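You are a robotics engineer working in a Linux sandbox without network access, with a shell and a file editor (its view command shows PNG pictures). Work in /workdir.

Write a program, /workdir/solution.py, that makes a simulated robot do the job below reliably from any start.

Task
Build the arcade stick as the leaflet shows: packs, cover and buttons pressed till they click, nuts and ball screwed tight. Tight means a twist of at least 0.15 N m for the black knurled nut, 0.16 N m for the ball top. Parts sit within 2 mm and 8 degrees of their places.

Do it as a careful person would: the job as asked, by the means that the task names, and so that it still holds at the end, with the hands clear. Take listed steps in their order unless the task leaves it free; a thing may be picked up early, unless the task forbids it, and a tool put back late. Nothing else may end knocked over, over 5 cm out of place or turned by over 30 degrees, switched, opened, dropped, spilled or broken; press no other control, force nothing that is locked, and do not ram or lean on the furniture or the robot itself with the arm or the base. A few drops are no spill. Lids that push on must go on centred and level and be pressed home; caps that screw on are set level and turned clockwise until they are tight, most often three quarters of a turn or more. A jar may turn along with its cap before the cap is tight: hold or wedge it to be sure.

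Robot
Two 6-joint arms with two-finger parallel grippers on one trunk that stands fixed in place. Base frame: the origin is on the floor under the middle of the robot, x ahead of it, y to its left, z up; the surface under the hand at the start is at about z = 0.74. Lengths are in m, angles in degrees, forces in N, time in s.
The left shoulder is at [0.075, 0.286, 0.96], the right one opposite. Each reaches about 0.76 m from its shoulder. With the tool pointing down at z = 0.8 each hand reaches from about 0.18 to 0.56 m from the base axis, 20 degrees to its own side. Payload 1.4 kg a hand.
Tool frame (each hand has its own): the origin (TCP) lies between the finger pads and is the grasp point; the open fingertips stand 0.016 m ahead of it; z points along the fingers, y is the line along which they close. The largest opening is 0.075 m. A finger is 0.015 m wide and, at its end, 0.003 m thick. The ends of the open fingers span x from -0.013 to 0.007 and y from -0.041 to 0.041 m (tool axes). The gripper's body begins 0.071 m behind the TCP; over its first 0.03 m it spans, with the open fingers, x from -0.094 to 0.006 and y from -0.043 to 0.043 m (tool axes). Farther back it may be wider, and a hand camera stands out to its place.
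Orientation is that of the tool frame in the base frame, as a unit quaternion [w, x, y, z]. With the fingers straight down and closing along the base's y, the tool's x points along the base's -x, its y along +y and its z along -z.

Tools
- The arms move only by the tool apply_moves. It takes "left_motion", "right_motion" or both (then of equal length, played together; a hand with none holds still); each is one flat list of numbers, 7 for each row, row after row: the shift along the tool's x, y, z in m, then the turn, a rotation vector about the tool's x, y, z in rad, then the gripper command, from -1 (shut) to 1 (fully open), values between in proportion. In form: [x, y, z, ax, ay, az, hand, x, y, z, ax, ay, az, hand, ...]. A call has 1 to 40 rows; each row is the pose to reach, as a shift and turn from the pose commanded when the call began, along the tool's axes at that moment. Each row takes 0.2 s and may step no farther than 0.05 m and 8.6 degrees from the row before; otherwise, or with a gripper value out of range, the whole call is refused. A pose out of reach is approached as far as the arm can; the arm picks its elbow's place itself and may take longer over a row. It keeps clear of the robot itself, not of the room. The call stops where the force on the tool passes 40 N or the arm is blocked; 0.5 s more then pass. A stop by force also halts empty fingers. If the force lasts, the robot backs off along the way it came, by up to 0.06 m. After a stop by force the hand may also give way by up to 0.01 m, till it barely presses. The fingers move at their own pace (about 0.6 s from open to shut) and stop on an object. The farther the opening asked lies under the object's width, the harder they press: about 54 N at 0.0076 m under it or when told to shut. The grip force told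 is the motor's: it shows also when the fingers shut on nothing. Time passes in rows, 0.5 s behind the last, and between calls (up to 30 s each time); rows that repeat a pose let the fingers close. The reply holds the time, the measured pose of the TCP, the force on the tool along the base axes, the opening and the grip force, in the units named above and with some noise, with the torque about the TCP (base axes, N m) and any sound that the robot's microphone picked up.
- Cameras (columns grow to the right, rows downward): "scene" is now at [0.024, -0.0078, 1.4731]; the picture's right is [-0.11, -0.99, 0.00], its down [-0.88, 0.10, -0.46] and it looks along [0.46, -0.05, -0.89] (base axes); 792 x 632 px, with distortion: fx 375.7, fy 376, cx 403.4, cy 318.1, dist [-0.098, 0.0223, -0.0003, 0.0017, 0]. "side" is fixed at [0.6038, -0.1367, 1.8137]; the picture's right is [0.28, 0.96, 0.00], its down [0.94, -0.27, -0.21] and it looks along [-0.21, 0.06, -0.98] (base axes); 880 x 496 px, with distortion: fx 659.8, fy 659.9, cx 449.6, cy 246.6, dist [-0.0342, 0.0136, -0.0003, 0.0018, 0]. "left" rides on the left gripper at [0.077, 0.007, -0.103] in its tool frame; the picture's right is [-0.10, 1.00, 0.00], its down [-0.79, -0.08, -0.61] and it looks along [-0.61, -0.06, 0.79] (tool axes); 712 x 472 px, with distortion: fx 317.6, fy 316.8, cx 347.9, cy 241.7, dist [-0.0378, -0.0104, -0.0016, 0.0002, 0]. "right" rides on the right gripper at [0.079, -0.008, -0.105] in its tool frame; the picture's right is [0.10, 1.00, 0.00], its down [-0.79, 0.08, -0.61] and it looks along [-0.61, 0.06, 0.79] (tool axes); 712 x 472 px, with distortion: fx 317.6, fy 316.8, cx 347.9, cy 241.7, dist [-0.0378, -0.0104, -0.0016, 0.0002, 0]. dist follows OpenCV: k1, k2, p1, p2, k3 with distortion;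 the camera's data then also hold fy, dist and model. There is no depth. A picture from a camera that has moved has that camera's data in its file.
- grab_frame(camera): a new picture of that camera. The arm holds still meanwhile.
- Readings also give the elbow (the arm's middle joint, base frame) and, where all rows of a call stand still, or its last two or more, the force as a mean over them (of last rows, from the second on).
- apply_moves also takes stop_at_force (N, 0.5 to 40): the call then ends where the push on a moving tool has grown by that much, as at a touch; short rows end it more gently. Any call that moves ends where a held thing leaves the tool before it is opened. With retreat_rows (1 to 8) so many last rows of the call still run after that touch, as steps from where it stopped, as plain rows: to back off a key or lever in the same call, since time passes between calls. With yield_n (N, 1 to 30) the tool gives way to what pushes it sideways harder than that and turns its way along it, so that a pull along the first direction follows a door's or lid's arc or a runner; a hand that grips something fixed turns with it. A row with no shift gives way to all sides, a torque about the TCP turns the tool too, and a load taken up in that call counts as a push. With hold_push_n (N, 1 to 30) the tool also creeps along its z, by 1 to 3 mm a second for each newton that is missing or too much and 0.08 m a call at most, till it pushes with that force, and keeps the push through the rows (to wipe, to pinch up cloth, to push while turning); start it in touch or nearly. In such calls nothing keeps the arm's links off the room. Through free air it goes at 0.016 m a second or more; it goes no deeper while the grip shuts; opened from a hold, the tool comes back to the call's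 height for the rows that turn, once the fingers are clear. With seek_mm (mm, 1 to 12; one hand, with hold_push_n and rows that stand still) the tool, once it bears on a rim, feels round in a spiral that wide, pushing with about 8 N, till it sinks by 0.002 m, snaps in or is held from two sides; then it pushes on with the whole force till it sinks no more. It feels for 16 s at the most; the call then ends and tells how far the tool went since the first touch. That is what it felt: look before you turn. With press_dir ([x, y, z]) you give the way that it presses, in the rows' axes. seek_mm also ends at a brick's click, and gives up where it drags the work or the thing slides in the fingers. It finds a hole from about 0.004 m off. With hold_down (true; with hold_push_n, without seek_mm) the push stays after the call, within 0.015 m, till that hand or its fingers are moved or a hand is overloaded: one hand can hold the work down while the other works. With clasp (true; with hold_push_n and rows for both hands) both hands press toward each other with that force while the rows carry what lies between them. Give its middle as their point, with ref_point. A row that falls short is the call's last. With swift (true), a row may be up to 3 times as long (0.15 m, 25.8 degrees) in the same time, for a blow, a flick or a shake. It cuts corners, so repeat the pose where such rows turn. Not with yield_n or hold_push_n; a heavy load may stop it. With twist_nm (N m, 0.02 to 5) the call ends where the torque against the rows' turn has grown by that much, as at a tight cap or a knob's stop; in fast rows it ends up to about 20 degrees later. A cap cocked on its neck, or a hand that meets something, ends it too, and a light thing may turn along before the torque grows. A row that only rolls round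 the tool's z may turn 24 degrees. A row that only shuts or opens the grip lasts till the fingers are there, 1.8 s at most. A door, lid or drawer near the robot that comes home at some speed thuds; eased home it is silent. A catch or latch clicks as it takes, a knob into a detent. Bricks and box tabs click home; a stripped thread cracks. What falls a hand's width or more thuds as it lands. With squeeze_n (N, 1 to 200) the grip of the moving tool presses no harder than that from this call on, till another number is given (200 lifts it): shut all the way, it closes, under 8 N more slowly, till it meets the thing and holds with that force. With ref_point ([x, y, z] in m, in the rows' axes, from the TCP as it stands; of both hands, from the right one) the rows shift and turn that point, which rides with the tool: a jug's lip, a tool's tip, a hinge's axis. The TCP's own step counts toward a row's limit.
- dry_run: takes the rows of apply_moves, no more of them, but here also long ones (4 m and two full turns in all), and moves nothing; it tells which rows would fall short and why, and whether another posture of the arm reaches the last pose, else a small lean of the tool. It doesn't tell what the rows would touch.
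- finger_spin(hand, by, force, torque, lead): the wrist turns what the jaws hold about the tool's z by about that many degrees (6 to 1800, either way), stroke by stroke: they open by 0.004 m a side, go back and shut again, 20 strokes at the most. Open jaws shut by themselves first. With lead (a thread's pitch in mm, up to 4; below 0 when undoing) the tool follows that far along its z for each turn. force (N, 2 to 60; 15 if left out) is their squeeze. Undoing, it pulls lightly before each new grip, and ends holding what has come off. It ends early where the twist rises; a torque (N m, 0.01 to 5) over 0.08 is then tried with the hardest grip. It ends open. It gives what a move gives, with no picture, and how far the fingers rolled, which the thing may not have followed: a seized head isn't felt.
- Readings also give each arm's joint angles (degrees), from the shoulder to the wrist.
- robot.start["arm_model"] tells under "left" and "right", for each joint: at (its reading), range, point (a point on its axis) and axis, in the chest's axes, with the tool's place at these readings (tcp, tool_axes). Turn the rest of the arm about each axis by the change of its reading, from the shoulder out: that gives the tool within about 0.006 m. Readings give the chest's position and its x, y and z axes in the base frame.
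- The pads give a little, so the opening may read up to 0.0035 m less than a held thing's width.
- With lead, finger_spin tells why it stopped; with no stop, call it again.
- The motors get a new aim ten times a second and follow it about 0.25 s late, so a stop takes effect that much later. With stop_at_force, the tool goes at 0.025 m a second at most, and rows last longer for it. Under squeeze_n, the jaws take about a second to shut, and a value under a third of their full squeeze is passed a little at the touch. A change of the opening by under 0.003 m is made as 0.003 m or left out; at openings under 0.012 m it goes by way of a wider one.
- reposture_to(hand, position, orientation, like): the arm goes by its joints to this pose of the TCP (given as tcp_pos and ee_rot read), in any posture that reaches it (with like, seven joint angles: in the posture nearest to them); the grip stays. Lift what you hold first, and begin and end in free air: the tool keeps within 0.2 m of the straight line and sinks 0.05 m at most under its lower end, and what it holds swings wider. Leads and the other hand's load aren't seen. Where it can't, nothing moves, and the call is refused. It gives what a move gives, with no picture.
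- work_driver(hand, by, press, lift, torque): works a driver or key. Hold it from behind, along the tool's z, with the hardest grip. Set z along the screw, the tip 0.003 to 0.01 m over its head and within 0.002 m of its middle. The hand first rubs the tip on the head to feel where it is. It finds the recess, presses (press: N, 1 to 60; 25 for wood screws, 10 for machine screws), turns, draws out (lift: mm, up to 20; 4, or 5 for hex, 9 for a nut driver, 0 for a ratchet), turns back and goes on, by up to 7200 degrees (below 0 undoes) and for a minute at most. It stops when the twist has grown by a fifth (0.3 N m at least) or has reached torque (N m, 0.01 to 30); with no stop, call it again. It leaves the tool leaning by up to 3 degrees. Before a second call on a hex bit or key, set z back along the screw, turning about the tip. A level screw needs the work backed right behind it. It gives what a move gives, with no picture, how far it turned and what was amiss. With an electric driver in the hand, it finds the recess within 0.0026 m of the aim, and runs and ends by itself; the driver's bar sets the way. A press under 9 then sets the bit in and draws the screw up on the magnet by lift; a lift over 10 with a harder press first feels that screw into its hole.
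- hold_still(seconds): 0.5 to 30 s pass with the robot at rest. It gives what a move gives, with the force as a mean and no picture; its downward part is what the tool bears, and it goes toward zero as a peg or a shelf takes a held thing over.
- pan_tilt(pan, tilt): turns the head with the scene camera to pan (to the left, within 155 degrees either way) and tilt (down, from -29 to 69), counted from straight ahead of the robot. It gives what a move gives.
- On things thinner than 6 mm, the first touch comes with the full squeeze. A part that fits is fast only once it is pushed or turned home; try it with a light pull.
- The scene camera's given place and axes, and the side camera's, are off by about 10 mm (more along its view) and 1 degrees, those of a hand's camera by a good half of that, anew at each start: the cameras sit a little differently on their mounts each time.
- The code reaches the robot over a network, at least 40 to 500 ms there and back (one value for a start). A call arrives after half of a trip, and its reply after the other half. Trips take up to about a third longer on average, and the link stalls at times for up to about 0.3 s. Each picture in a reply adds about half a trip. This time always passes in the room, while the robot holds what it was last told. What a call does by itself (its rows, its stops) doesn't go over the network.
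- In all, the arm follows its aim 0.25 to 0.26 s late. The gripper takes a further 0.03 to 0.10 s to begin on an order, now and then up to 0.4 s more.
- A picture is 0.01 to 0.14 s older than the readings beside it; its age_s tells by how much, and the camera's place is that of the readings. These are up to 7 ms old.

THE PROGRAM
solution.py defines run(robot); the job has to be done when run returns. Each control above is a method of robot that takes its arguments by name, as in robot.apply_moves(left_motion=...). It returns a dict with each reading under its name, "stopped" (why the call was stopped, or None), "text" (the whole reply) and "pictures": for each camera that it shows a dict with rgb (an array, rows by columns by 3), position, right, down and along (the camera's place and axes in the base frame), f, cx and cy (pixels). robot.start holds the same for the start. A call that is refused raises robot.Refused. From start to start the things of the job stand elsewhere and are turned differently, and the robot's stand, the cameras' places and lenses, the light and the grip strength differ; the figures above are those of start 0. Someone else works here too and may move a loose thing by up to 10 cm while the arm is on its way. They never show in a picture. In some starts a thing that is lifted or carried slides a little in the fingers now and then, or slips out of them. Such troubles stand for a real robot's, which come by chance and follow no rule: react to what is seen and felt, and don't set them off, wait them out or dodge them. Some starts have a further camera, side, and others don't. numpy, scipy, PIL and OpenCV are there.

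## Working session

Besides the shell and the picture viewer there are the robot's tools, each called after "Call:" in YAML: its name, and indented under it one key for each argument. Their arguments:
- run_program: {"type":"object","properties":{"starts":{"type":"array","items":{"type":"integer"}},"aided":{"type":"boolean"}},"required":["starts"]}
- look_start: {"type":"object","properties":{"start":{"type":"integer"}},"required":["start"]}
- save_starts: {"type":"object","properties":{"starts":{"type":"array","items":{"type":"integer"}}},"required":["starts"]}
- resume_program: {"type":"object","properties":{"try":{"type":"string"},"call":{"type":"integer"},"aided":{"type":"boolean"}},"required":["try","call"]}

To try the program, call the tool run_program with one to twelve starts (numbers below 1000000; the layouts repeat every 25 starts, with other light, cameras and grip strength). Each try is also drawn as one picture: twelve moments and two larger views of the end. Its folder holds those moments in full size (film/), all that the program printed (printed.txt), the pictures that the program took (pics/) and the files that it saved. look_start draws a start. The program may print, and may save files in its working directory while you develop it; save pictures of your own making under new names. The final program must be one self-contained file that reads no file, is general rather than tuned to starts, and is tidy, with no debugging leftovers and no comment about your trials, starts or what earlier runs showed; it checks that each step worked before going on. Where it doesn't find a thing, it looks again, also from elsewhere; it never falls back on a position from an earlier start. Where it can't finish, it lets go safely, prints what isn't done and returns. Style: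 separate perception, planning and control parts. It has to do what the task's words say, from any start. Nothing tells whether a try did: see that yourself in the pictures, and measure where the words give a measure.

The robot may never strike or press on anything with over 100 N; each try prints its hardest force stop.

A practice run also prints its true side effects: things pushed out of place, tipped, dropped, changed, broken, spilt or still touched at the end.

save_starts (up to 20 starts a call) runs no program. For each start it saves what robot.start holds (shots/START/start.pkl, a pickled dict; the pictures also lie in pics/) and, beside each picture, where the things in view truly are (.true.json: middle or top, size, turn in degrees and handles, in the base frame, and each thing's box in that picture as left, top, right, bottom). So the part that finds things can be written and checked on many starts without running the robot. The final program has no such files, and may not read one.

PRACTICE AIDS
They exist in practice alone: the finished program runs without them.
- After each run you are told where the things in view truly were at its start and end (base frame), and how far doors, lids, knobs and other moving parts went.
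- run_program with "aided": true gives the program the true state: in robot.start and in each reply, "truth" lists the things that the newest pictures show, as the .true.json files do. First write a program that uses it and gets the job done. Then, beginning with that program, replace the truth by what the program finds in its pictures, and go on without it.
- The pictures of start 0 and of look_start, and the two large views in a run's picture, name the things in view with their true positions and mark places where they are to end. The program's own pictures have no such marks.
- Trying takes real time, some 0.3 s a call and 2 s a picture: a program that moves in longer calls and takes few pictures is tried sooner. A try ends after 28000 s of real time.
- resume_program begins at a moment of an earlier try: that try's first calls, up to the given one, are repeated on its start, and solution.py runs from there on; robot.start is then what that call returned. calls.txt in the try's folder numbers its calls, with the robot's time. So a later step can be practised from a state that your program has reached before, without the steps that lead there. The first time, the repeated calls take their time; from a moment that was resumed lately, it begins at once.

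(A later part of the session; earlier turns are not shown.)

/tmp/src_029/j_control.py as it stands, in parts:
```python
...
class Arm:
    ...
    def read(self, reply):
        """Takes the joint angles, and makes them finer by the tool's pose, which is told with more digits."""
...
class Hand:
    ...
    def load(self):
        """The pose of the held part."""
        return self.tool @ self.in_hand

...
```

```bash
cd /workdir; cat src/j_control.py
```

```text
# ======================================================================================================================
# Control
# ======================================================================================================================

STIFFNESS = np.array([80, 80, 80, 10, 10, 10]) * DEG
FRICTION = np.array([0.27, 0.9, 0.58, 0.66, 0.58, 0.38])
SAG = np.array([0.0, 0.15, 0.08, 0.06, 0.0, 0.02])
BACKLASH = 0.14
ROW_SHIFT, ROW_TURN, SWIFT_TURN, ROWS_PER_CALL = 0.048, 8.4, 20.0, 40
SHAKE = np.array([1, -1, 1, 1, 1, 1]) * FRICTION
FULL_SQUEEZE, GENTLE_SQUEEZE, MOST_PUSH, LIGHT_PULL = 200, 14, 31, 5.5
FREE_AIR = 0.93


def shaken(postures, first, last):
    """Aims that swing round the postures by some times the joints' friction, so that the joints don't stick."""
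    swings = np.linspace(first, last, len(postures)) * (-1) ** np.arange(len(postures))
    return postures - SAG + swings[:, None] * SHAKE


def settling(posture):
    """Aims that bring the joints to rest right on a posture."""
    return [*shaken(np.tile(posture, (10, 1)), 1.9, 0.7), posture - SAG]


class Mishap(Exception):
    """Something did not go as planned, and the step has to be taken up again."""


class OutOfReach(Mishap):
    """No hand can get to where it would have to be."""


class Arm:
    """Drives one arm by its joints. They are soft and they stick, so where they are differs from their aim."""

    def __init__(self, robot, hand):
        self.robot, self.hand, self.clicks, self.trouble = robot, hand, 0, None
        self.read(robot.start)
        self.aim, self.aim_known, self.opening_aim, self.travel = self.joints, False, FULL_OPENING, np.zeros(6)

    def read(self, reply):
        """Takes the joint angles, and makes them finer by the tool's pose, which is told with more digits."""
        rough = np.delete(reply[f"{self.hand}_joint angles"], 2)
        rotation = Rotation.from_quat(np.roll(reply[f"{self.hand}_ee_rot"], -1)).as_matrix()
        miss = offset_of(pose(rotation, reply[f"{self.hand}_tcp_pos"]), chain(self.hand, rough)[0])
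        weights = np.repeat([1 / 3e-5, 1 / 6e-4], 3)
        slopes = np.vstack([jacobian(self.hand, rough) * DEG * weights[:, None], np.eye(6) / 0.03])
        self.joints = rough + np.linalg.lstsq(slopes, np.r_[miss * weights, np.zeros(6)], rcond=None)[0]
        self.opening, self.squeeze = reply[f"{self.hand}_gripper_width"], reply[f"{self.hand}_grasp_force"]
        self.force = reply[f"{self.hand}_wrist_force"]
        self.reply = reply  # dev
        self.clicks += any(line.startswith("heard") and ("snap" in line or "click" in line)
                           for line in reply.get("text", "").splitlines())

    def rows(self, aims, openings, most_turn):
        """The aims with their openings, in steps that are short enough for a row."""
        rows = [np.r_[self.aim, self.opening_aim]]
        for aim, opening in zip(aims, openings):
            for count in itertools.count(1):
                steps = np.linspace(rows[-1][:6], aim, count + 1)
                tools = chain(self.hand, steps)[0]
                shifts, turns = gap(tools[:-1], tools[1:])
                if shifts.max() < ROW_SHIFT and max(turns.max(), 2 * abs(steps[1, 2] - steps[0, 2])) < most_turn:
                    break
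            rows += [np.r_[step, np.clip(opening, 0, FULL_OPENING)] for step in steps[1:]]
        return np.array(rows[1:])

    def play(self, aims, opening=None, **options):
        """Goes through the aims with one opening, or with one for each; tells whether it got to the end."""
        if not np.isfinite(aims).all():
            raise Mishap(f"a pose is out of the {self.hand} arm's reach")
        openings = np.broadcast_to(self.opening_aim if opening is None else opening, len(aims))
        rows = self.rows(aims, openings, SWIFT_TURN if options.get("swift") else ROW_TURN)
        for chunk in np.split(rows, range(ROWS_PER_CALL, len(rows), ROWS_PER_CALL)):
            steps = untwist(inverse(chain(self.hand, self.aim)[0]) @ chain(self.hand, chunk[:, :6])[0])
            motion, joints = np.c_[steps, 2 * chunk[:, 6] / FULL_OPENING - 1].ravel().tolist(), self.joints
            reply = self.robot.apply_moves(**{f"{self.hand}_motion": motion}, **options)
            self.read(reply)
            note("play", hand=self.hand, aims=chunk, joints=self.joints, options=options, text=self.reply["text"], stopped=self.reply["stopped"])  # dev
            self.aim, self.opening_aim = chunk[-1, :6], chunk[-1, 6]
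            self.trouble = reply["stopped"] or "out of reach" * ("out of reach" in reply["text"])
            if self.trouble:
                self.aim, self.aim_known = self.joints, False
                return False
            for aim in chunk[:, :6]:
                joints, before = np.clip(joints, aim - FRICTION, aim + FRICTION), joints
                self.travel = np.clip(self.travel + (joints - before) / BACKLASH, -1, 1)
        return True

    def follow(self, aims, opening=None, **options):
        if not self.play(aims, opening, **options):
            raise (OutOfReach if self.trouble == "out of reach" else Mishap)(f"the {self.hand} arm was stopped: {self.trouble}")

    def find_aim(self):
        """Aims at where the arm is. Rows build on the last aim, so that small errors add up; this command does not."""
        posture = np.clip(self.joints, JOINT_LIMITS[:, 0] + 1, JOINT_LIMITS[:, 1] - 1)
        tool = chain(self.hand, posture)[0]
        quaternion = np.roll(Rotation.from_matrix(tool[:3, :3]).as_quat(), 1)
        try:
            self.read(self.robot.reposture_to(hand=self.hand, position=place_of(tool).tolist(),
                                              orientation=quaternion.tolist(), like=np.insert(posture, 2, 0).tolist()))
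        except self.robot.Refused:
            say("REFUSED find_aim")  # dev
            return
        note("find_aim", hand=self.hand, aims=posture[None], joints=self.joints, text=self.reply["text"], stopped=self.reply["stopped"])  # dev
        self.aim, self.aim_known = posture, True

    def lead(self, postures):
        """The aims that pull the joints through the postures against their friction."""
        steps = np.diff(np.vstack([self.joints, postures]), axis=0)
        heading, aims = np.zeros(6), []
        for posture, step in zip(postures, steps):
            heading = np.clip(heading + step / 0.3, -1, 1)
            aims.append(posture - SAG + FRICTION * heading)
        return np.array(aims)

    def bearing(self, posture, force):
        """The aim at which the tool, held up at `posture`, pushes down with a force."""
        return posture - force * jacobian(self.hand, posture)[2] / STIFFNESS


class Hand:
    """An arm with its camera and its calibration: it moves the fingers to where they truly are to be."""

    def __init__(self, robot, name, world):
        self.robot, self.name, self.world = robot, name, world
        self.arm = Arm(robot, name)
        picture, tool = Picture(robot.start["pictures"][name]), chain(name, self.arm.joints)[0]
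        self.calibration = Calibration(name, inverse(tool) @ picture.told)
        self.calibration.add_fingers(picture, fit_fingers(picture, tool, self.arm.opening))
        self.planner = Planner(world, self.calibration)
        self.correction = np.eye(4)
        self.part, self.in_hand, self.surety, self.width = None, np.eye(4), 0.0, 0.0

    @property
    def tool(self):
        return self.correction @ self.calibration.tool(self.arm.joints, self.arm.travel)

    @property
    def load(self):
        """The pose of the held part."""
        return self.tool @ self.in_hand

    def joints_at(self, tools):
        return self.calibration.joints(inverse(self.correction) @ tools) - self.calibration.terms[12:18] * self.arm.travel

    def spheres(self, opening=0.0):
        spheres = hand_spheres(max(self.arm.opening, opening))
        if self.part is None:
            return spheres
        load = part_spheres(self.part.kind)
        return np.vstack([spheres, np.c_[carry(self.in_hand, load[:, :3]), load[:, 3]]])

    def hulls(self):
        return [carry(self.tool, hull) for hull in hand_hulls(self.arm.opening)]

    def look(self, case_in_doubt=False):
        """A picture with its camera's true pose. What it shows of the case also improves the calibration, unless the
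        case turns out to have been pushed."""
        arm, calibration, world = self.arm, self.calibration, self.world
        picture = Picture(self.robot.grab_frame(camera=self.name)["pictures"][self.name])
        self.correction = np.eye(4)
        picture.camera = self.tool @ calibration.mount()
        picture.free = picture.without(self.hulls(), 3)
        if self.part is not None:
            self.part.frame = self.load
        free = picture.without(world.hulls(unchecked=False, sunken=True), 4)
        fit = fit_case(picture, free, world.case) if len(calibration.sightings) > 2 else None
        if fit is None and len(calibration.sightings) < 6:
            fit = fit_case(picture, free, search_case(picture, free, world.case, 0.06, range(-6, 7, 3), (-0.015, 0, 0.015)))
        elif case_in_doubt:
            fit = fit_case(picture, picture.free, search_case(picture, picture.free, world.case, 0.06, range(-20, 21, 2)))
            pushed = fit and pushed_case(fit, world.case)
            if pushed is not None:
                world.move_case(pushed)
        predicted = picture.camera  # dev
        if fit is not None:
            camera, covariance = camera_from_case(picture, fit, world.case)
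            calibration.add_camera(arm.joints, arm.travel, camera, covariance)
            expected = self.tool @ calibration.mount()
            picture.camera = nudged(expected, POSE_NOISE @ np.linalg.solve(POSE_NOISE + covariance, offset_of(camera, expected)))
            self.correction = picture.camera @ inverse(expected)
        picture.tool = self.tool
        note("look", picture=picture, hand=self.name, joints=arm.joints, travel=arm.travel, predicted=predicted, opening=arm.opening, seen=fit and (camera, covariance, fit.support, fit.count))  # dev
        return picture

    # Moves ------------------------------------------------------------------------------------------------------------

    def go_by_joints(self, goal, opening=None):
        """A free move, over whatever lies between; it pauses at the corners so as not to cut them."""
        if not np.isfinite(goal).all():
            raise Mishap(f"a pose is out of the {self.name} arm's reach")
        if not self.arm.aim_known:
            self.arm.find_aim()
        self.correction = np.eye(4)
        self.world.raised_hands.pop(self.name, None)
        corners = self.planner.path(self.arm.joints, goal, self.spheres(opening or 0), self.part)
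        self.arm.follow(np.repeat(corners, 2, 0), opening, swift=self.part is None)

    def go(self, tool, opening=None):
        self.go_by_joints(self.calibration.joints(tool), opening)

    def approach(self, tool, height, opening=None):
        """A free move to that high over a pose, ready for fine work."""
        self.go_by_joints(self.planner.raised(self.calibration.joints(tool), height), opening)
        self.arm.find_aim()

    def is_parked(self):
        return abs(self.arm.joints - PARKED).max() < 5

    def park(self):
        if not self.is_parked():
            self.go_by_joints(PARKED)

    def glide(self, *goals, opening=None, step=7 * MM, settle=False):
        """A slow move in straight lines."""
        tools = [self.tool]
        for goal in goals:
            distance, angle = gap(tools[-1], goal)
            count = int(max(distance / step, angle / 5)) + 1
            tools += list(between(tools[-1], goal, np.arange(1, count + 1) / count))
        postures = self.joints_at(np.array(tools[1:]))
        aims = self.arm.lead(postures)
        self.arm.follow([*aims[:-1], *settling(postures[-1])] if settle else aims, opening)

    def come_down(self, tool, height, opening):
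        """Comes down to a pose from that high over it, and makes sure that the fingers have got there."""
        for goals in ([moved(tool, height * Z), tool], [tool], [tool]):
            self.glide(*goals, opening=opening, settle=True)
            miss = offset_of(self.tool, tool)[:3]
            say("at grasp", offset_of(self.tool, tool) / PU)  # dev
            if abs(miss[2]) < 1.5 * MM and norm(miss[:2]) < 2.5 * MM or norm(miss) > 8 * MM:
                break
            self.arm.find_aim()
        if max(norm(miss[:2]), miss[2], -miss[2] / 2) > 4 * MM:
            raise Mishap(f"something is in the way of the {self.name} hand")

    def rising(self, height):
        lifts = np.linspace(0, height, int(height / 0.012) + 2)[1:]
        return self.arm.lead(np.array([self.planner.raised(self.arm.joints, lift) for lift in lifts]))

    def rise(self, height=HOVER):
        self.arm.follow(self.rising(height))

    def grip(self, opening, **options):
        self.arm.play([self.arm.aim], opening, **options)

    # Handling a part --------------------------------------------------------------------------------------------------

    def pick(self, part, grasp):
        """Comes down from over a part, shuts on it, and lifts it. A rough grasp might squeeze the part out and away,
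        so it shuts gently, and no farther than it must."""
        self.come_down(grasp.tool, 0.8 * HOVER, grasp.opening)
        in_hand = inverse(grasp.tool) @ part.frame
        in_hand = moved(in_hand, (carry(inverse(self.tool), place_of(part.frame)) - place_of(in_hand)) * [1, 0, 1])
        self.in_hand, self.surety, self.width, part.views = in_hand, 0.0, grasp.width, []
        self.world.handled_kinds.add(part.kind)
        if grasp.is_rough:
            self.grip(grasp.width - 7 * MM, squeeze_n=GENTLE_SQUEEZE)
            if self.arm.squeeze < GENTLE_SQUEEZE / 2:
                self.grip(part.kind.widths.min() - 6 * MM)
            self.width = self.arm.opening + 1.5 * MM
        else:
            self.grip(0, squeeze_n=FULL_SQUEEZE)
        say("gripped", self.arm.opening, self.arm.squeeze, grasp.width)  # dev
        if not self.has_width() or self.arm.squeeze < GENTLE_SQUEEZE / 2:
            self.grip(grasp.opening)
            raise Mishap(f"the fingers missed the {part.kind.name}")
        self.part, part.state = part, "held"
        self.arm.follow(self.rising(HOVER), 0)

    def has_width(self):
        return -4.5 * MM < self.arm.opening - self.width < 2.5 * MM

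    def check_hold(self):
        """Looks at how the part sits between the fingers; tells whether that is much as it was thought to."""
        if not self.has_width():
            raise Mishap(f"the {self.part.kind.name} has left the fingers")
        before = self.in_hand
        self.in_hand, self.surety = fit_held(self.look(), self.part.kind, before, self.surety)
        distance, angle = gap(before, self.in_hand)
        return distance < 3 * MM and angle < 5

    def let_go(self, state, frame):
        part, self.part = self.part, None
        part.state, part.frame = state, frame
        self.grip(self.width + 2 * RELEASE_GAP)

    def lower(self, frame, top, bottom):
        """Shakes the held part down from one height over `frame` to another, so that it finds its way in."""
        postures = self.joints_at(moved(frame, np.outer(np.linspace(top, bottom, 16), Z)) @ inverse(self.in_hand))
        self.arm.follow([postures[0], *shaken(np.vstack([postures[:1]] * 4 + [postures]), 1.6, 1.6),
                         postures[-1] + 0.5 * FRICTION * np.sign(postures[-1] - postures[0])])

    def push(self, least, clicks):
        """Pushes down harder and harder till the arm has heard more than so many clicks, and eases off."""
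        arm, touch = self.arm, self.arm.joints
        start = self.tool  # dev
        for force in [*np.arange(least, MOST_PUSH - 2, 5), MOST_PUSH]:
            if arm.clicks > clicks or not arm.play(np.linspace(arm.aim, arm.bearing(touch, force), 4)[1:]):
                break
            say("push", force, offset_of(self.tool, start) / PU, arm.reply[self.name + "_wrist_force"])  # dev
        arm.play(np.linspace(arm.aim, (touch + arm.joints) / 2, 5)[1:])

    def is_held_down(self):
        """Tries whether the held part is fast: pulls a little farther each time, till the hand rises or feels the pull."""
        arm, start, height = self.arm, self.arm.joints, self.tool[2, 3]
        arm.play(self.rising(10 * MM))
        for _ in range(4):
            if self.tool[2, 3] < height + 7 * MM and arm.force[2] > -LIGHT_PULL:
                arm.play([self.planner.raised(arm.aim, 4 * MM)])
        fast = self.tool[2, 3] < height + 7 * MM
        say("pull", (self.tool[2, 3] - height) / MM, self.arm.reply[self.name + "_wrist_force"])  # dev
        if fast:
            arm.play(np.linspace(arm.aim, start, 3)[1:])
        return fast

    def wind(self, tools):
        """Turns the held part through the poses under a light push."""
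        self.arm.play([self.arm.bearing(aim, 3) for aim in self.arm.lead(self.joints_at(tools))])

    def stroke(self, tools, thread):
        """Goes back through the poses with the fingers open, shuts them, and turns.

        Gives the angle that the fingers turned, and whether the part withstood the twist.
        """
        arm, self.width = self.arm, thread.width * MM
        arm.find_aim()
        postures = self.joints_at(tools[np.linspace(0, len(tools) - 1, len(tools) // 4 + 2).round().astype(int)])
        back = postures[norm(postures - arm.joints).argmin()::-1]
        going, turning = np.split(arm.lead(np.vstack([back, postures[[0, 0]], postures])), [len(back) + 3])
        arm.follow([arm.aim, *going], [self.width + 2 * STROKE_GAP] * len(going) + [0], swift=True, squeeze_n=thread.squeeze)
        if not self.has_width():
            raise Mishap("the fingers missed what they were to turn")
        start = offset_of(self.tool, tools[0])[:3] / MM  # dev
        through = arm.play(turning, swift=True, twist_nm=thread.twist)
        angle = STROKE_STEP * gap(tools, self.tool)[1].argmin()
        say("stroke", angle, through, "lag", arm.aim - arm.joints, arm.reply[self.name + "_ft_torque"], arm.reply[self.name + "_wrist_force"], arm.opening, start, offset_of(self.tool, tools[-1])[:3] / MM)  # dev
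        return angle, not through

    def recover(self):
        """Gets clear after a mishap. A part that is no longer between the fingers will have to be looked for."""
        if self.part is not None:
            self.grip(0, squeeze_n=FULL_SQUEEZE)
            if not self.has_width():
                self.part.frame = self.load
                self.world.lose(self.part)
                self.part = None
        if self.part is None:
            self.grip(self.arm.opening + 2 * RELEASE_GAP)
        self.arm.play(self.rising(np.clip(FREE_AIR - self.tool[2, 3], 0, 0.045)))
```

```bash
cd /workdir; python3 - <<'EOF' 2>&1 | cut -c1-220
import glob,pickle
exec(open('dev/lib.py').read())
for d in sorted(glob.glob('runs/022_start*'))+sorted(glob.glob('runs/023_start*')):
    L=pickle.load(open(d+'/log.pkl','rb')); T=[l for l in L if l['tag']=='truth']
    last={}
    for l in T:
        for t in l['truth']:
            if 'ball' in t['name'] or 'lever' in t['name']: last[t['name']]=t
    say=open(d+'/say.txt').read().splitlines()
    print(d[-8:],len(T),{k:v.get('centre',v.get('middle')) for k,v in last.items()})
EOF
grep -n "ball top" -A60 runs/022_start386/say.txt | grep -E "stroke|watch|true|ball" | tail -22 | cut -c1-230
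```

```text
start386 144 {'lever unit': [0.423, 0.152, 0.806], 'ball top': [0.423, 0.152, 0.85]}
start387 157 {'lever unit': [0.472, 0.052, 0.806], 'ball top': [0.472, 0.052, 0.85]}
start388 142 {'lever unit': [0.372, 0.103, 0.806], 'ball top': [0.372, 0.103, 0.85]}
start389 174 {'lever unit': [0.521, 0.002, 0.806], 'ball top': [0.521, 0.002, 0.85]}
start390 137 {'lever unit': [0.422, 0.102, 0.806], 'ball top': [0.422, 0.102, 0.85]}
start391 129 {'lever unit': [0.422, 0.053, 0.806], 'ball top': [0.422, 0.053, 0.85]}
start392 155 {'lever unit': [0.423, 0.002, 0.806], 'ball top': [0.423, 0.002, 0.85]}
start393 149 {'lever unit': [0.373, 0.203, 0.806], 'ball top': [0.373, 0.203, 0.85]}
start394 134 {'lever unit': [0.472, 0.052, 0.806], 'ball top': [0.472, 0.052, 0.85]}
start395 138 {'lever unit': [0.472, 0.152, 0.806], 'ball top': [0.472, 0.152, 0.85]}
start396 159 {'lever unit': [0.473, 0.052, 0.806], 'ball top': [0.473, 0.052, 0.85]}
start397 130 {'lever unit': [0.473, 0.052, 0.806], 'ball top': [0.473, 0.052, 0.85]}
start398 273 {'lever unit': [0.373, 0.203, 0.806], 'ball top': [0.373, 0.203, 0.85]}
start399 135 {'lever unit': [0.423, 0.153, 0.806], 'ball top': [0.423, 0.153, 0.85]}
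start400 149 {'lever unit': [0.373, 0.002, 0.806], 'ball top': [0.373, 0.002, 0.85]}
start401 125 {'lever unit': [0.373, 0.203, 0.806], 'ball top': [0.373, 0.203, 0.85]}
start402 142 {'lever unit': [0.473, 0.203, 0.806], 'ball top': [0.473, 0.203, 0.85]}
start403 142 {'lever unit': [0.473, 0.002, 0.806], 'ball top': [0.473, 0.002, 0.85]}
start404 373 {'lever unit': [0.472, 0.003, 0.806], 'ball top': [0.472, 0.003, 0.85]}
start405 136 {'lever unit': [0.371, 0.153, 0.806], 'ball top': [0.371, 0.153, 0.85]}
start406 141 {'lever unit': [0.373, 0.102, 0.806], 'ball top': [0.373, 0.102, 0.85]}
start407 145 {'lever unit': [0.523, 0.052, 0.806], 'ball top': [0.523, 0.052, 0.85]}
start408 198 {'lever unit': [0.521, 0.003, 0.808], 'ball top': [0.521, 0.002, 0.851]}
start409 140 {'lever unit': [0.373, 0.103, 0.806], 'ball top': [0.373, 0.103, 0.85]}
206:361 772s identify ball top -> ball top views 2 rivals 0 score 1.58 tilt 0 slant 31 [ 0.5  -0.74 -0.67] [318.16   0.22 764.4 ]
208:362 777s take ball top left cost 0.0 lean 0 width 0.035 rough False
209:365 782s identify ball top -> ball top views 3 rivals 0 score 1.53 tilt 2 slant 28 [-0.22  0.15 -0.05] [317.94   0.37 764.35]
213:369 790s held ball top evidence 0.40 0.51 0.49 support 0.54 26 [-0.78  0.06  0.01  0.    0.    0.  ]
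216:376 806s held ball top evidence 0.38 0.45 0.50 support 0.46 28 [-0.61  0.06  2.25 -0.01 -0.    0.  ]
222-391 842s stroke 165.0 True lag [ 0.28 -1.13  0.62 -0.64 -0.49 -0.58] [-0.06, 0.07, 0.08] [5.0, -1.3, 0.3] 0.0334 [-0.31 -0.57  0.05] [ 0.58  0.23 -0.17]
223-394 852s stroke 165.0 True lag [ 0.31 -1.2   0.53 -0.6   0.11 -0.65] [-0.02, 0.04, 0.07] [1.6, 0.3, 0.4] 0.0331 [-0.4   0.03 -0.32] [ 0.28  0.22 -0.84]
224-397 862s stroke 165.0 True lag [ 0.4  -1.35  0.71 -0.9  -0.34 -0.43] [-0.05, -0.11, 0.09] [1.1, 0.4, -1.2] 0.0334 [-0.61 -0.76 -0.21] [ 0.49  1.39 -0.91]
225-400 872s stroke 165.0 True lag [ 0.45 -0.92  0.25 -0.39 -0.48 -0.35] [0.09, 0.43, 0.09] [5.4, -3.0, 0.8] 0.0331 [-0.52 -0.24 -0.45] [ 0.66  1.09 -0.19]
226-403 881s stroke 165.0 True lag [ 0.51 -1.18  0.32 -0.49 -0.2  -0.18] [0.04, 0.0, 0.08] [1.0, 0.3, 0.8] 0.0334 [-0.83 -0.24 -1.26] [ 0.69  1.87 -1.47]
227-406 891s stroke 165.0 True lag [ 0.54 -1.39  0.72 -0.91 -0.85 -0.44] [-0.11, -0.28, 0.06] [2.2, 0.7, 0.4] 0.0331 [-1.11 -1.49 -0.95] [ 0.92  2.49 -1.04]
228-409 900s stroke 165.0 True lag [ 0.6  -1.16  0.53 -0.79 -0.75 -0.49] [0.02, -0.01, 0.07] [-0.4, 0.3, -0.2] 0.0338 [-1.1  -1.3  -0.35] [ 0.71  2.7  -0.45]
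229-412 910s stroke 165.0 True lag [ 0.64 -0.99  0.23 -0.41 -0.58 -0.34] [-0.02, 0.3, 0.07] [2.6, 1.4, 0.9] 0.0327 [-1.31 -1.3  -0.36] [ 0.89  2.5  -0.67]
230-415 920s stroke 165.0 True lag [ 0.42 -1.31  0.68 -0.75 -0.4  -0.73] [-0.12, -0.19, 0.02] [2.6, -0.8, 1.1] 0.0338 [-0.52 -0.11 -0.68] [ 0.69  1.22 -0.85]
231-418 930s stroke 165.0 True lag [ 0.4  -1.23  0.52 -0.58 -0.28 -0.68] [0.1, 0.01, 0.09] [3.8, -1.9, 0.3] 0.0327 [-0.51  0.39 -1.17] [ 0.5   0.84 -1.06]
232-421 940s stroke 165.0 True lag [ 0.57 -1.27  0.53 -0.71 -0.46 -0.5 ] [0.04, -0.05, 0.08] [3.1, -1.3, -0.4] 0.0338 [-0.9  -0.62 -1.16] [ 0.51  1.91 -1.26]
234-425 950s stroke 165.0 True lag [ 0.5  -0.89  0.22 -0.43 -0.43 -0.36] [0.07, 0.3, 0.07] [5.3, -1.7, 0.2] 0.0327 [-0.63 -0.51 -0.07] [0.79 2.01 0.02]
237-429 959s stroke 60.0 False lag [0. 0. 0. 0. 0. 0.] [-0.12, -0.03, -0.27] [0.1, -0.3, -0.6] 0.0338 [-1.31 -1.48 -0.36] [-6.92 -2.63 -0.41]
240-433 964s stroke 5.0 False lag [0. 0. 0. 0. 0. 0.] [0.0, 0.07, -0.19] [3.5, -1.5, 1.7] 0.0331 [-0.39  0.33  0.3 ] [-2.25 -5.4   0.25]
242:441 972s seated ball top evidence 0.69 support 0.72 48 [ 0.05 -0.1   0.54 -0.02  0.03  0.  ]
243:441 972s SEATED ball top
245:441 972s   done ball top fast True
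```

```bash
cd /workdir; for s in 412 414 419; do echo == $s; ls runs/029_start$s/pics | grep png | tr '\n' ' ' | cut -c1-2600 | sed 's/.png//g; s/_right/r/g; s/_left/l/g'; echo; done | cut -c1-1200; head -3 runs/029_start412/calls.txt
```

```text
== 412
000l 000r 000_scene 000_side 007_scene 010l 012l 014l 017l 019l 021l 025r 028r 030r 032r 035r 037r 041l 045l 052r 056l 058l 061l 065r 067r 070r 072r 076l 078l 082l 087l 090l 100l 103l 108l 112l 123l 132l 135l 138l 143l 146l 162l 166l 170l 173l 182l 184l 187r 191r 195r 198r 209l 268r 271l 273l 277r 279r 283l 287l 295l 297l 300l 304l 308l 317l 370r 372r 375l 377l 379l 382l 387l 390l 398r 402l 405l 409l 412l 419l 421l 423l 427l 431l 434r 438l 447l 502l 504l 507r 510r 517r 520r 533r 536r 540r 543r 557r 560r 564r 567r 581r 584l 588r 592r 595r 609r 612r 618r 621r 634r 636r 639r 643r 647r 660r 663r 667r 670r 683r 687r 691r 694r 707r 709r 711r 714r 718r 721r 735r 737r 740r 744r 747r 760r 762r 765r 768r 772r 780l 782l 785r 789l 793l 796l 

== 414
000l 000r 000_scene 000_side 007_scene 010l 012l 015l 017l 020l 022l 026r 029r 031r 034r 036r 039r 041r 044r 048l 050l 054l 062l 071l 075r 080l 085l 089l 100l 103l 108l 112l 121l 132l 134l 137l 142l 150l 152l 155l 160l 164l 182l 186l 190l 193l 201l 205r 208r 213r 216r 226r 394r 397l 401r 404r 410r 413r 423r 473r 476r 479l 481l 485r 489r 492r 500r 503l 506l 510l 513l 521l 523l 525l 529r 535r 538l 543r 553r 616r 618r 620r 623r 629r 632r 646r 649r 653r 656r 669r 671r 674r 679r 682r 695r 697r 700r 704r 707r 721r 723r 726r 730r 733r 746r 748r 752r 756r 759r 772r 774r 777r 783r 786r 800r 803r 809r 812r 825r 827r 830r 837r 840r 845r 850r 861r 863r 866r 870r 873r 887r 889r 892r 896r 899r 912r 914r 917r 921r 924r 

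== 419
000l 000r 000_scene 000_side 007_scene 010l 012l 014l 017l 019l 021l 025r 027r 030r 032r 034r 037r 041l 045l 053l 062l 066r 072l 077l 081l 091l 094l 099l 103l 114l 124l 126l 129l 137l 139l 142l 145l 150l 153l 168l 171l 176l 179l 187l 190l 192l 195l 200l 203l 213l 266l 268l 270l 272l 276l 280l 283l 293l 345l 347l 350r 354l 359l 362l 369l 371l 375l 379l 382l 389l 391l 394l 397l 401l 404r 408l 418l 469l 471l 474r 477r 481r 484r 498r 501r 507r 510r 524r 527r 531r 534r 547r 550r 555r 558r 571r 574r 578r 581r 595r 598r 602r 605r 619r 622r 631r 634r 647r 650r 655r 658r 671r 673r 676r 680r 683r 697r 699r 701r 704r 708r 711r 724r 727r 732r 735r 

1 1.1 s reposture_to
2 3.5 s apply_moves
3 4.3 s reposture_to
```

```bash
cd /workdir; ls runs/029_start421/pics | grep png | tr '\n' ' ' | sed 's/.png//g; s/_right/r/g; s/_left/l/g' | cut -c1-700; echo; python3 - <<'EOF'
import glob,cv2,numpy as np
def get(s,n):
    f=[f for f in glob.glob(f'runs/029_start{s}/pics/{n:03d}_*.png')][0]; im=cv2.imread(f); im=(255*(im/255.)**.75).astype(np.uint8)
    im=cv2.resize(im,(400,265),interpolation=cv2.INTER_AREA); cv2.putText(im,f'{s}:{n}',(4,18),0,.6,(0,255,255),2); return im
rows=[[get(412,n) for n in (41,45,52,56)],[get(414,n) for n in (809,812,825,827)],[get(414,n) for n in (830,837,840,845)],[get(414,n) for n in (850,861,863,866)],[get(419,n) for n in (124,126,129,137)],[get(419,n) for n in (139,142,145,150)]]
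cv2.imwrite('v/a.png',np.vstack([np.hstack(r) for r in rows]))
EOF
```

```text
000l 000r 000_scene 000_side 007_scene 010l 012l 014l 017l 019l 022l 026r 028r 030r 033r 035r 038r 042l 044l 048l 053l 062l 066r 071l 076l 080l 090l 092l 096l 103l 111l 115r 120l 124l 128l 137l 139l 142l 147l 150l 165l 167l 170l 172l 174l 177l 182l 185l 193l 195l 198l 201l 205l 209l 219l 279l 281l 283l 285l 289l 293l 296l 306l 357l 359l 362l 364l 366l 369l 373l 376l 384l 386l 389l 393l 396l 404l 406l 408l 411l 415l 418r 423l 432l 480l 482l 485r 488r 492r 495r 509r 512r 516r 519r 533r 535r 538r 542r 545r 558r 562r 566r 569r 582r 584r 587r 591r 595r 608r 611r 615r 618r 632r 635r 639r 642r 655r 658r 662r 666r 679r 681r 684r 688r 691r 705r 707r 709r 712r 716r 723r 726l 729r 732r 736r 740r 746r 7
```

View /workdir/v/a.png

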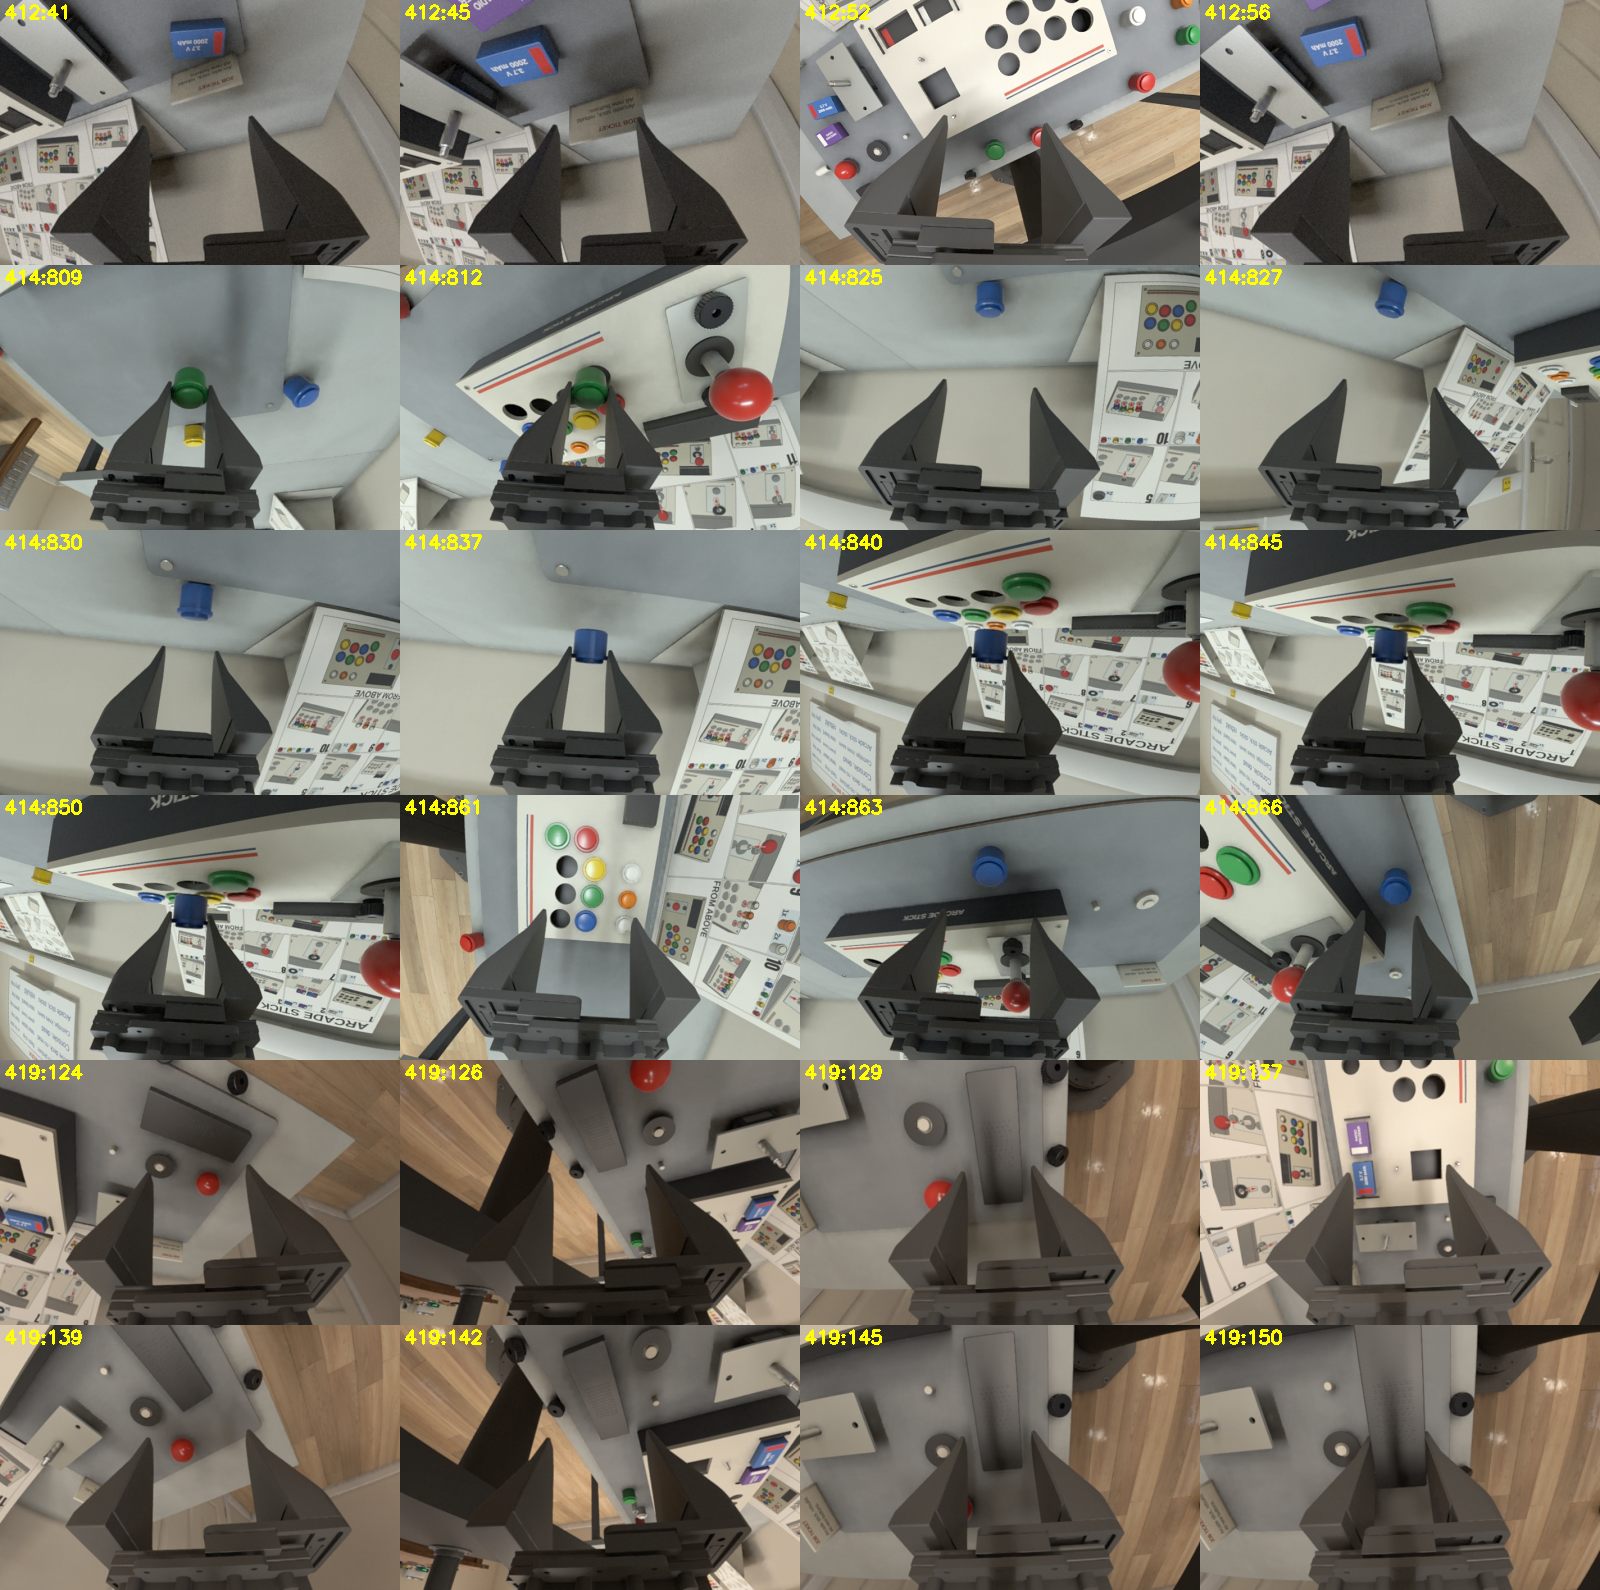

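```bash
cd /workdir; python3 - <<'EOF'
import glob,cv2,numpy as np
def get(s,n):
    f=[f for f in glob.glob(f'runs/029_start{s}/pics/{n:03d}_*.png')][0]; im=cv2.imread(f); im=(255*(im/255.)**.7).astype(np.uint8)
    im=cv2.resize(im,(534,354),interpolation=cv2.INTER_AREA); cv2.putText(im,f'{s}:{n}',(4,18),0,.6,(0,255,255),2); return im
rows=[[get(421,n) for n in (279,281,357)],[get(421,n) for n in (359,480,482)]]
cv2.imwrite('v/a.png',np.vstack([np.hstack(r) for r in rows]))
EOF
cmp solution.py runs/029_start421/solution.py && echo same; grep -c "not sure" runs/029_*/printed.txt | tr '\n' ' '
```

```text
same
runs/029_start410/printed.txt:0 runs/029_start411/printed.txt:0 runs/029_start412/printed.txt:0 runs/029_start413/printed.txt:0 runs/029_start414/printed.txt:0 runs/029_start415/printed.txt:0 runs/029_start416/printed.txt:0 runs/029_start417/printed.txt:0 runs/029_start418/printed.txt:0 runs/029_start419/printed.txt:0 runs/029_start420/printed.txt:0 runs/029_start421/printed.txt:0 
```

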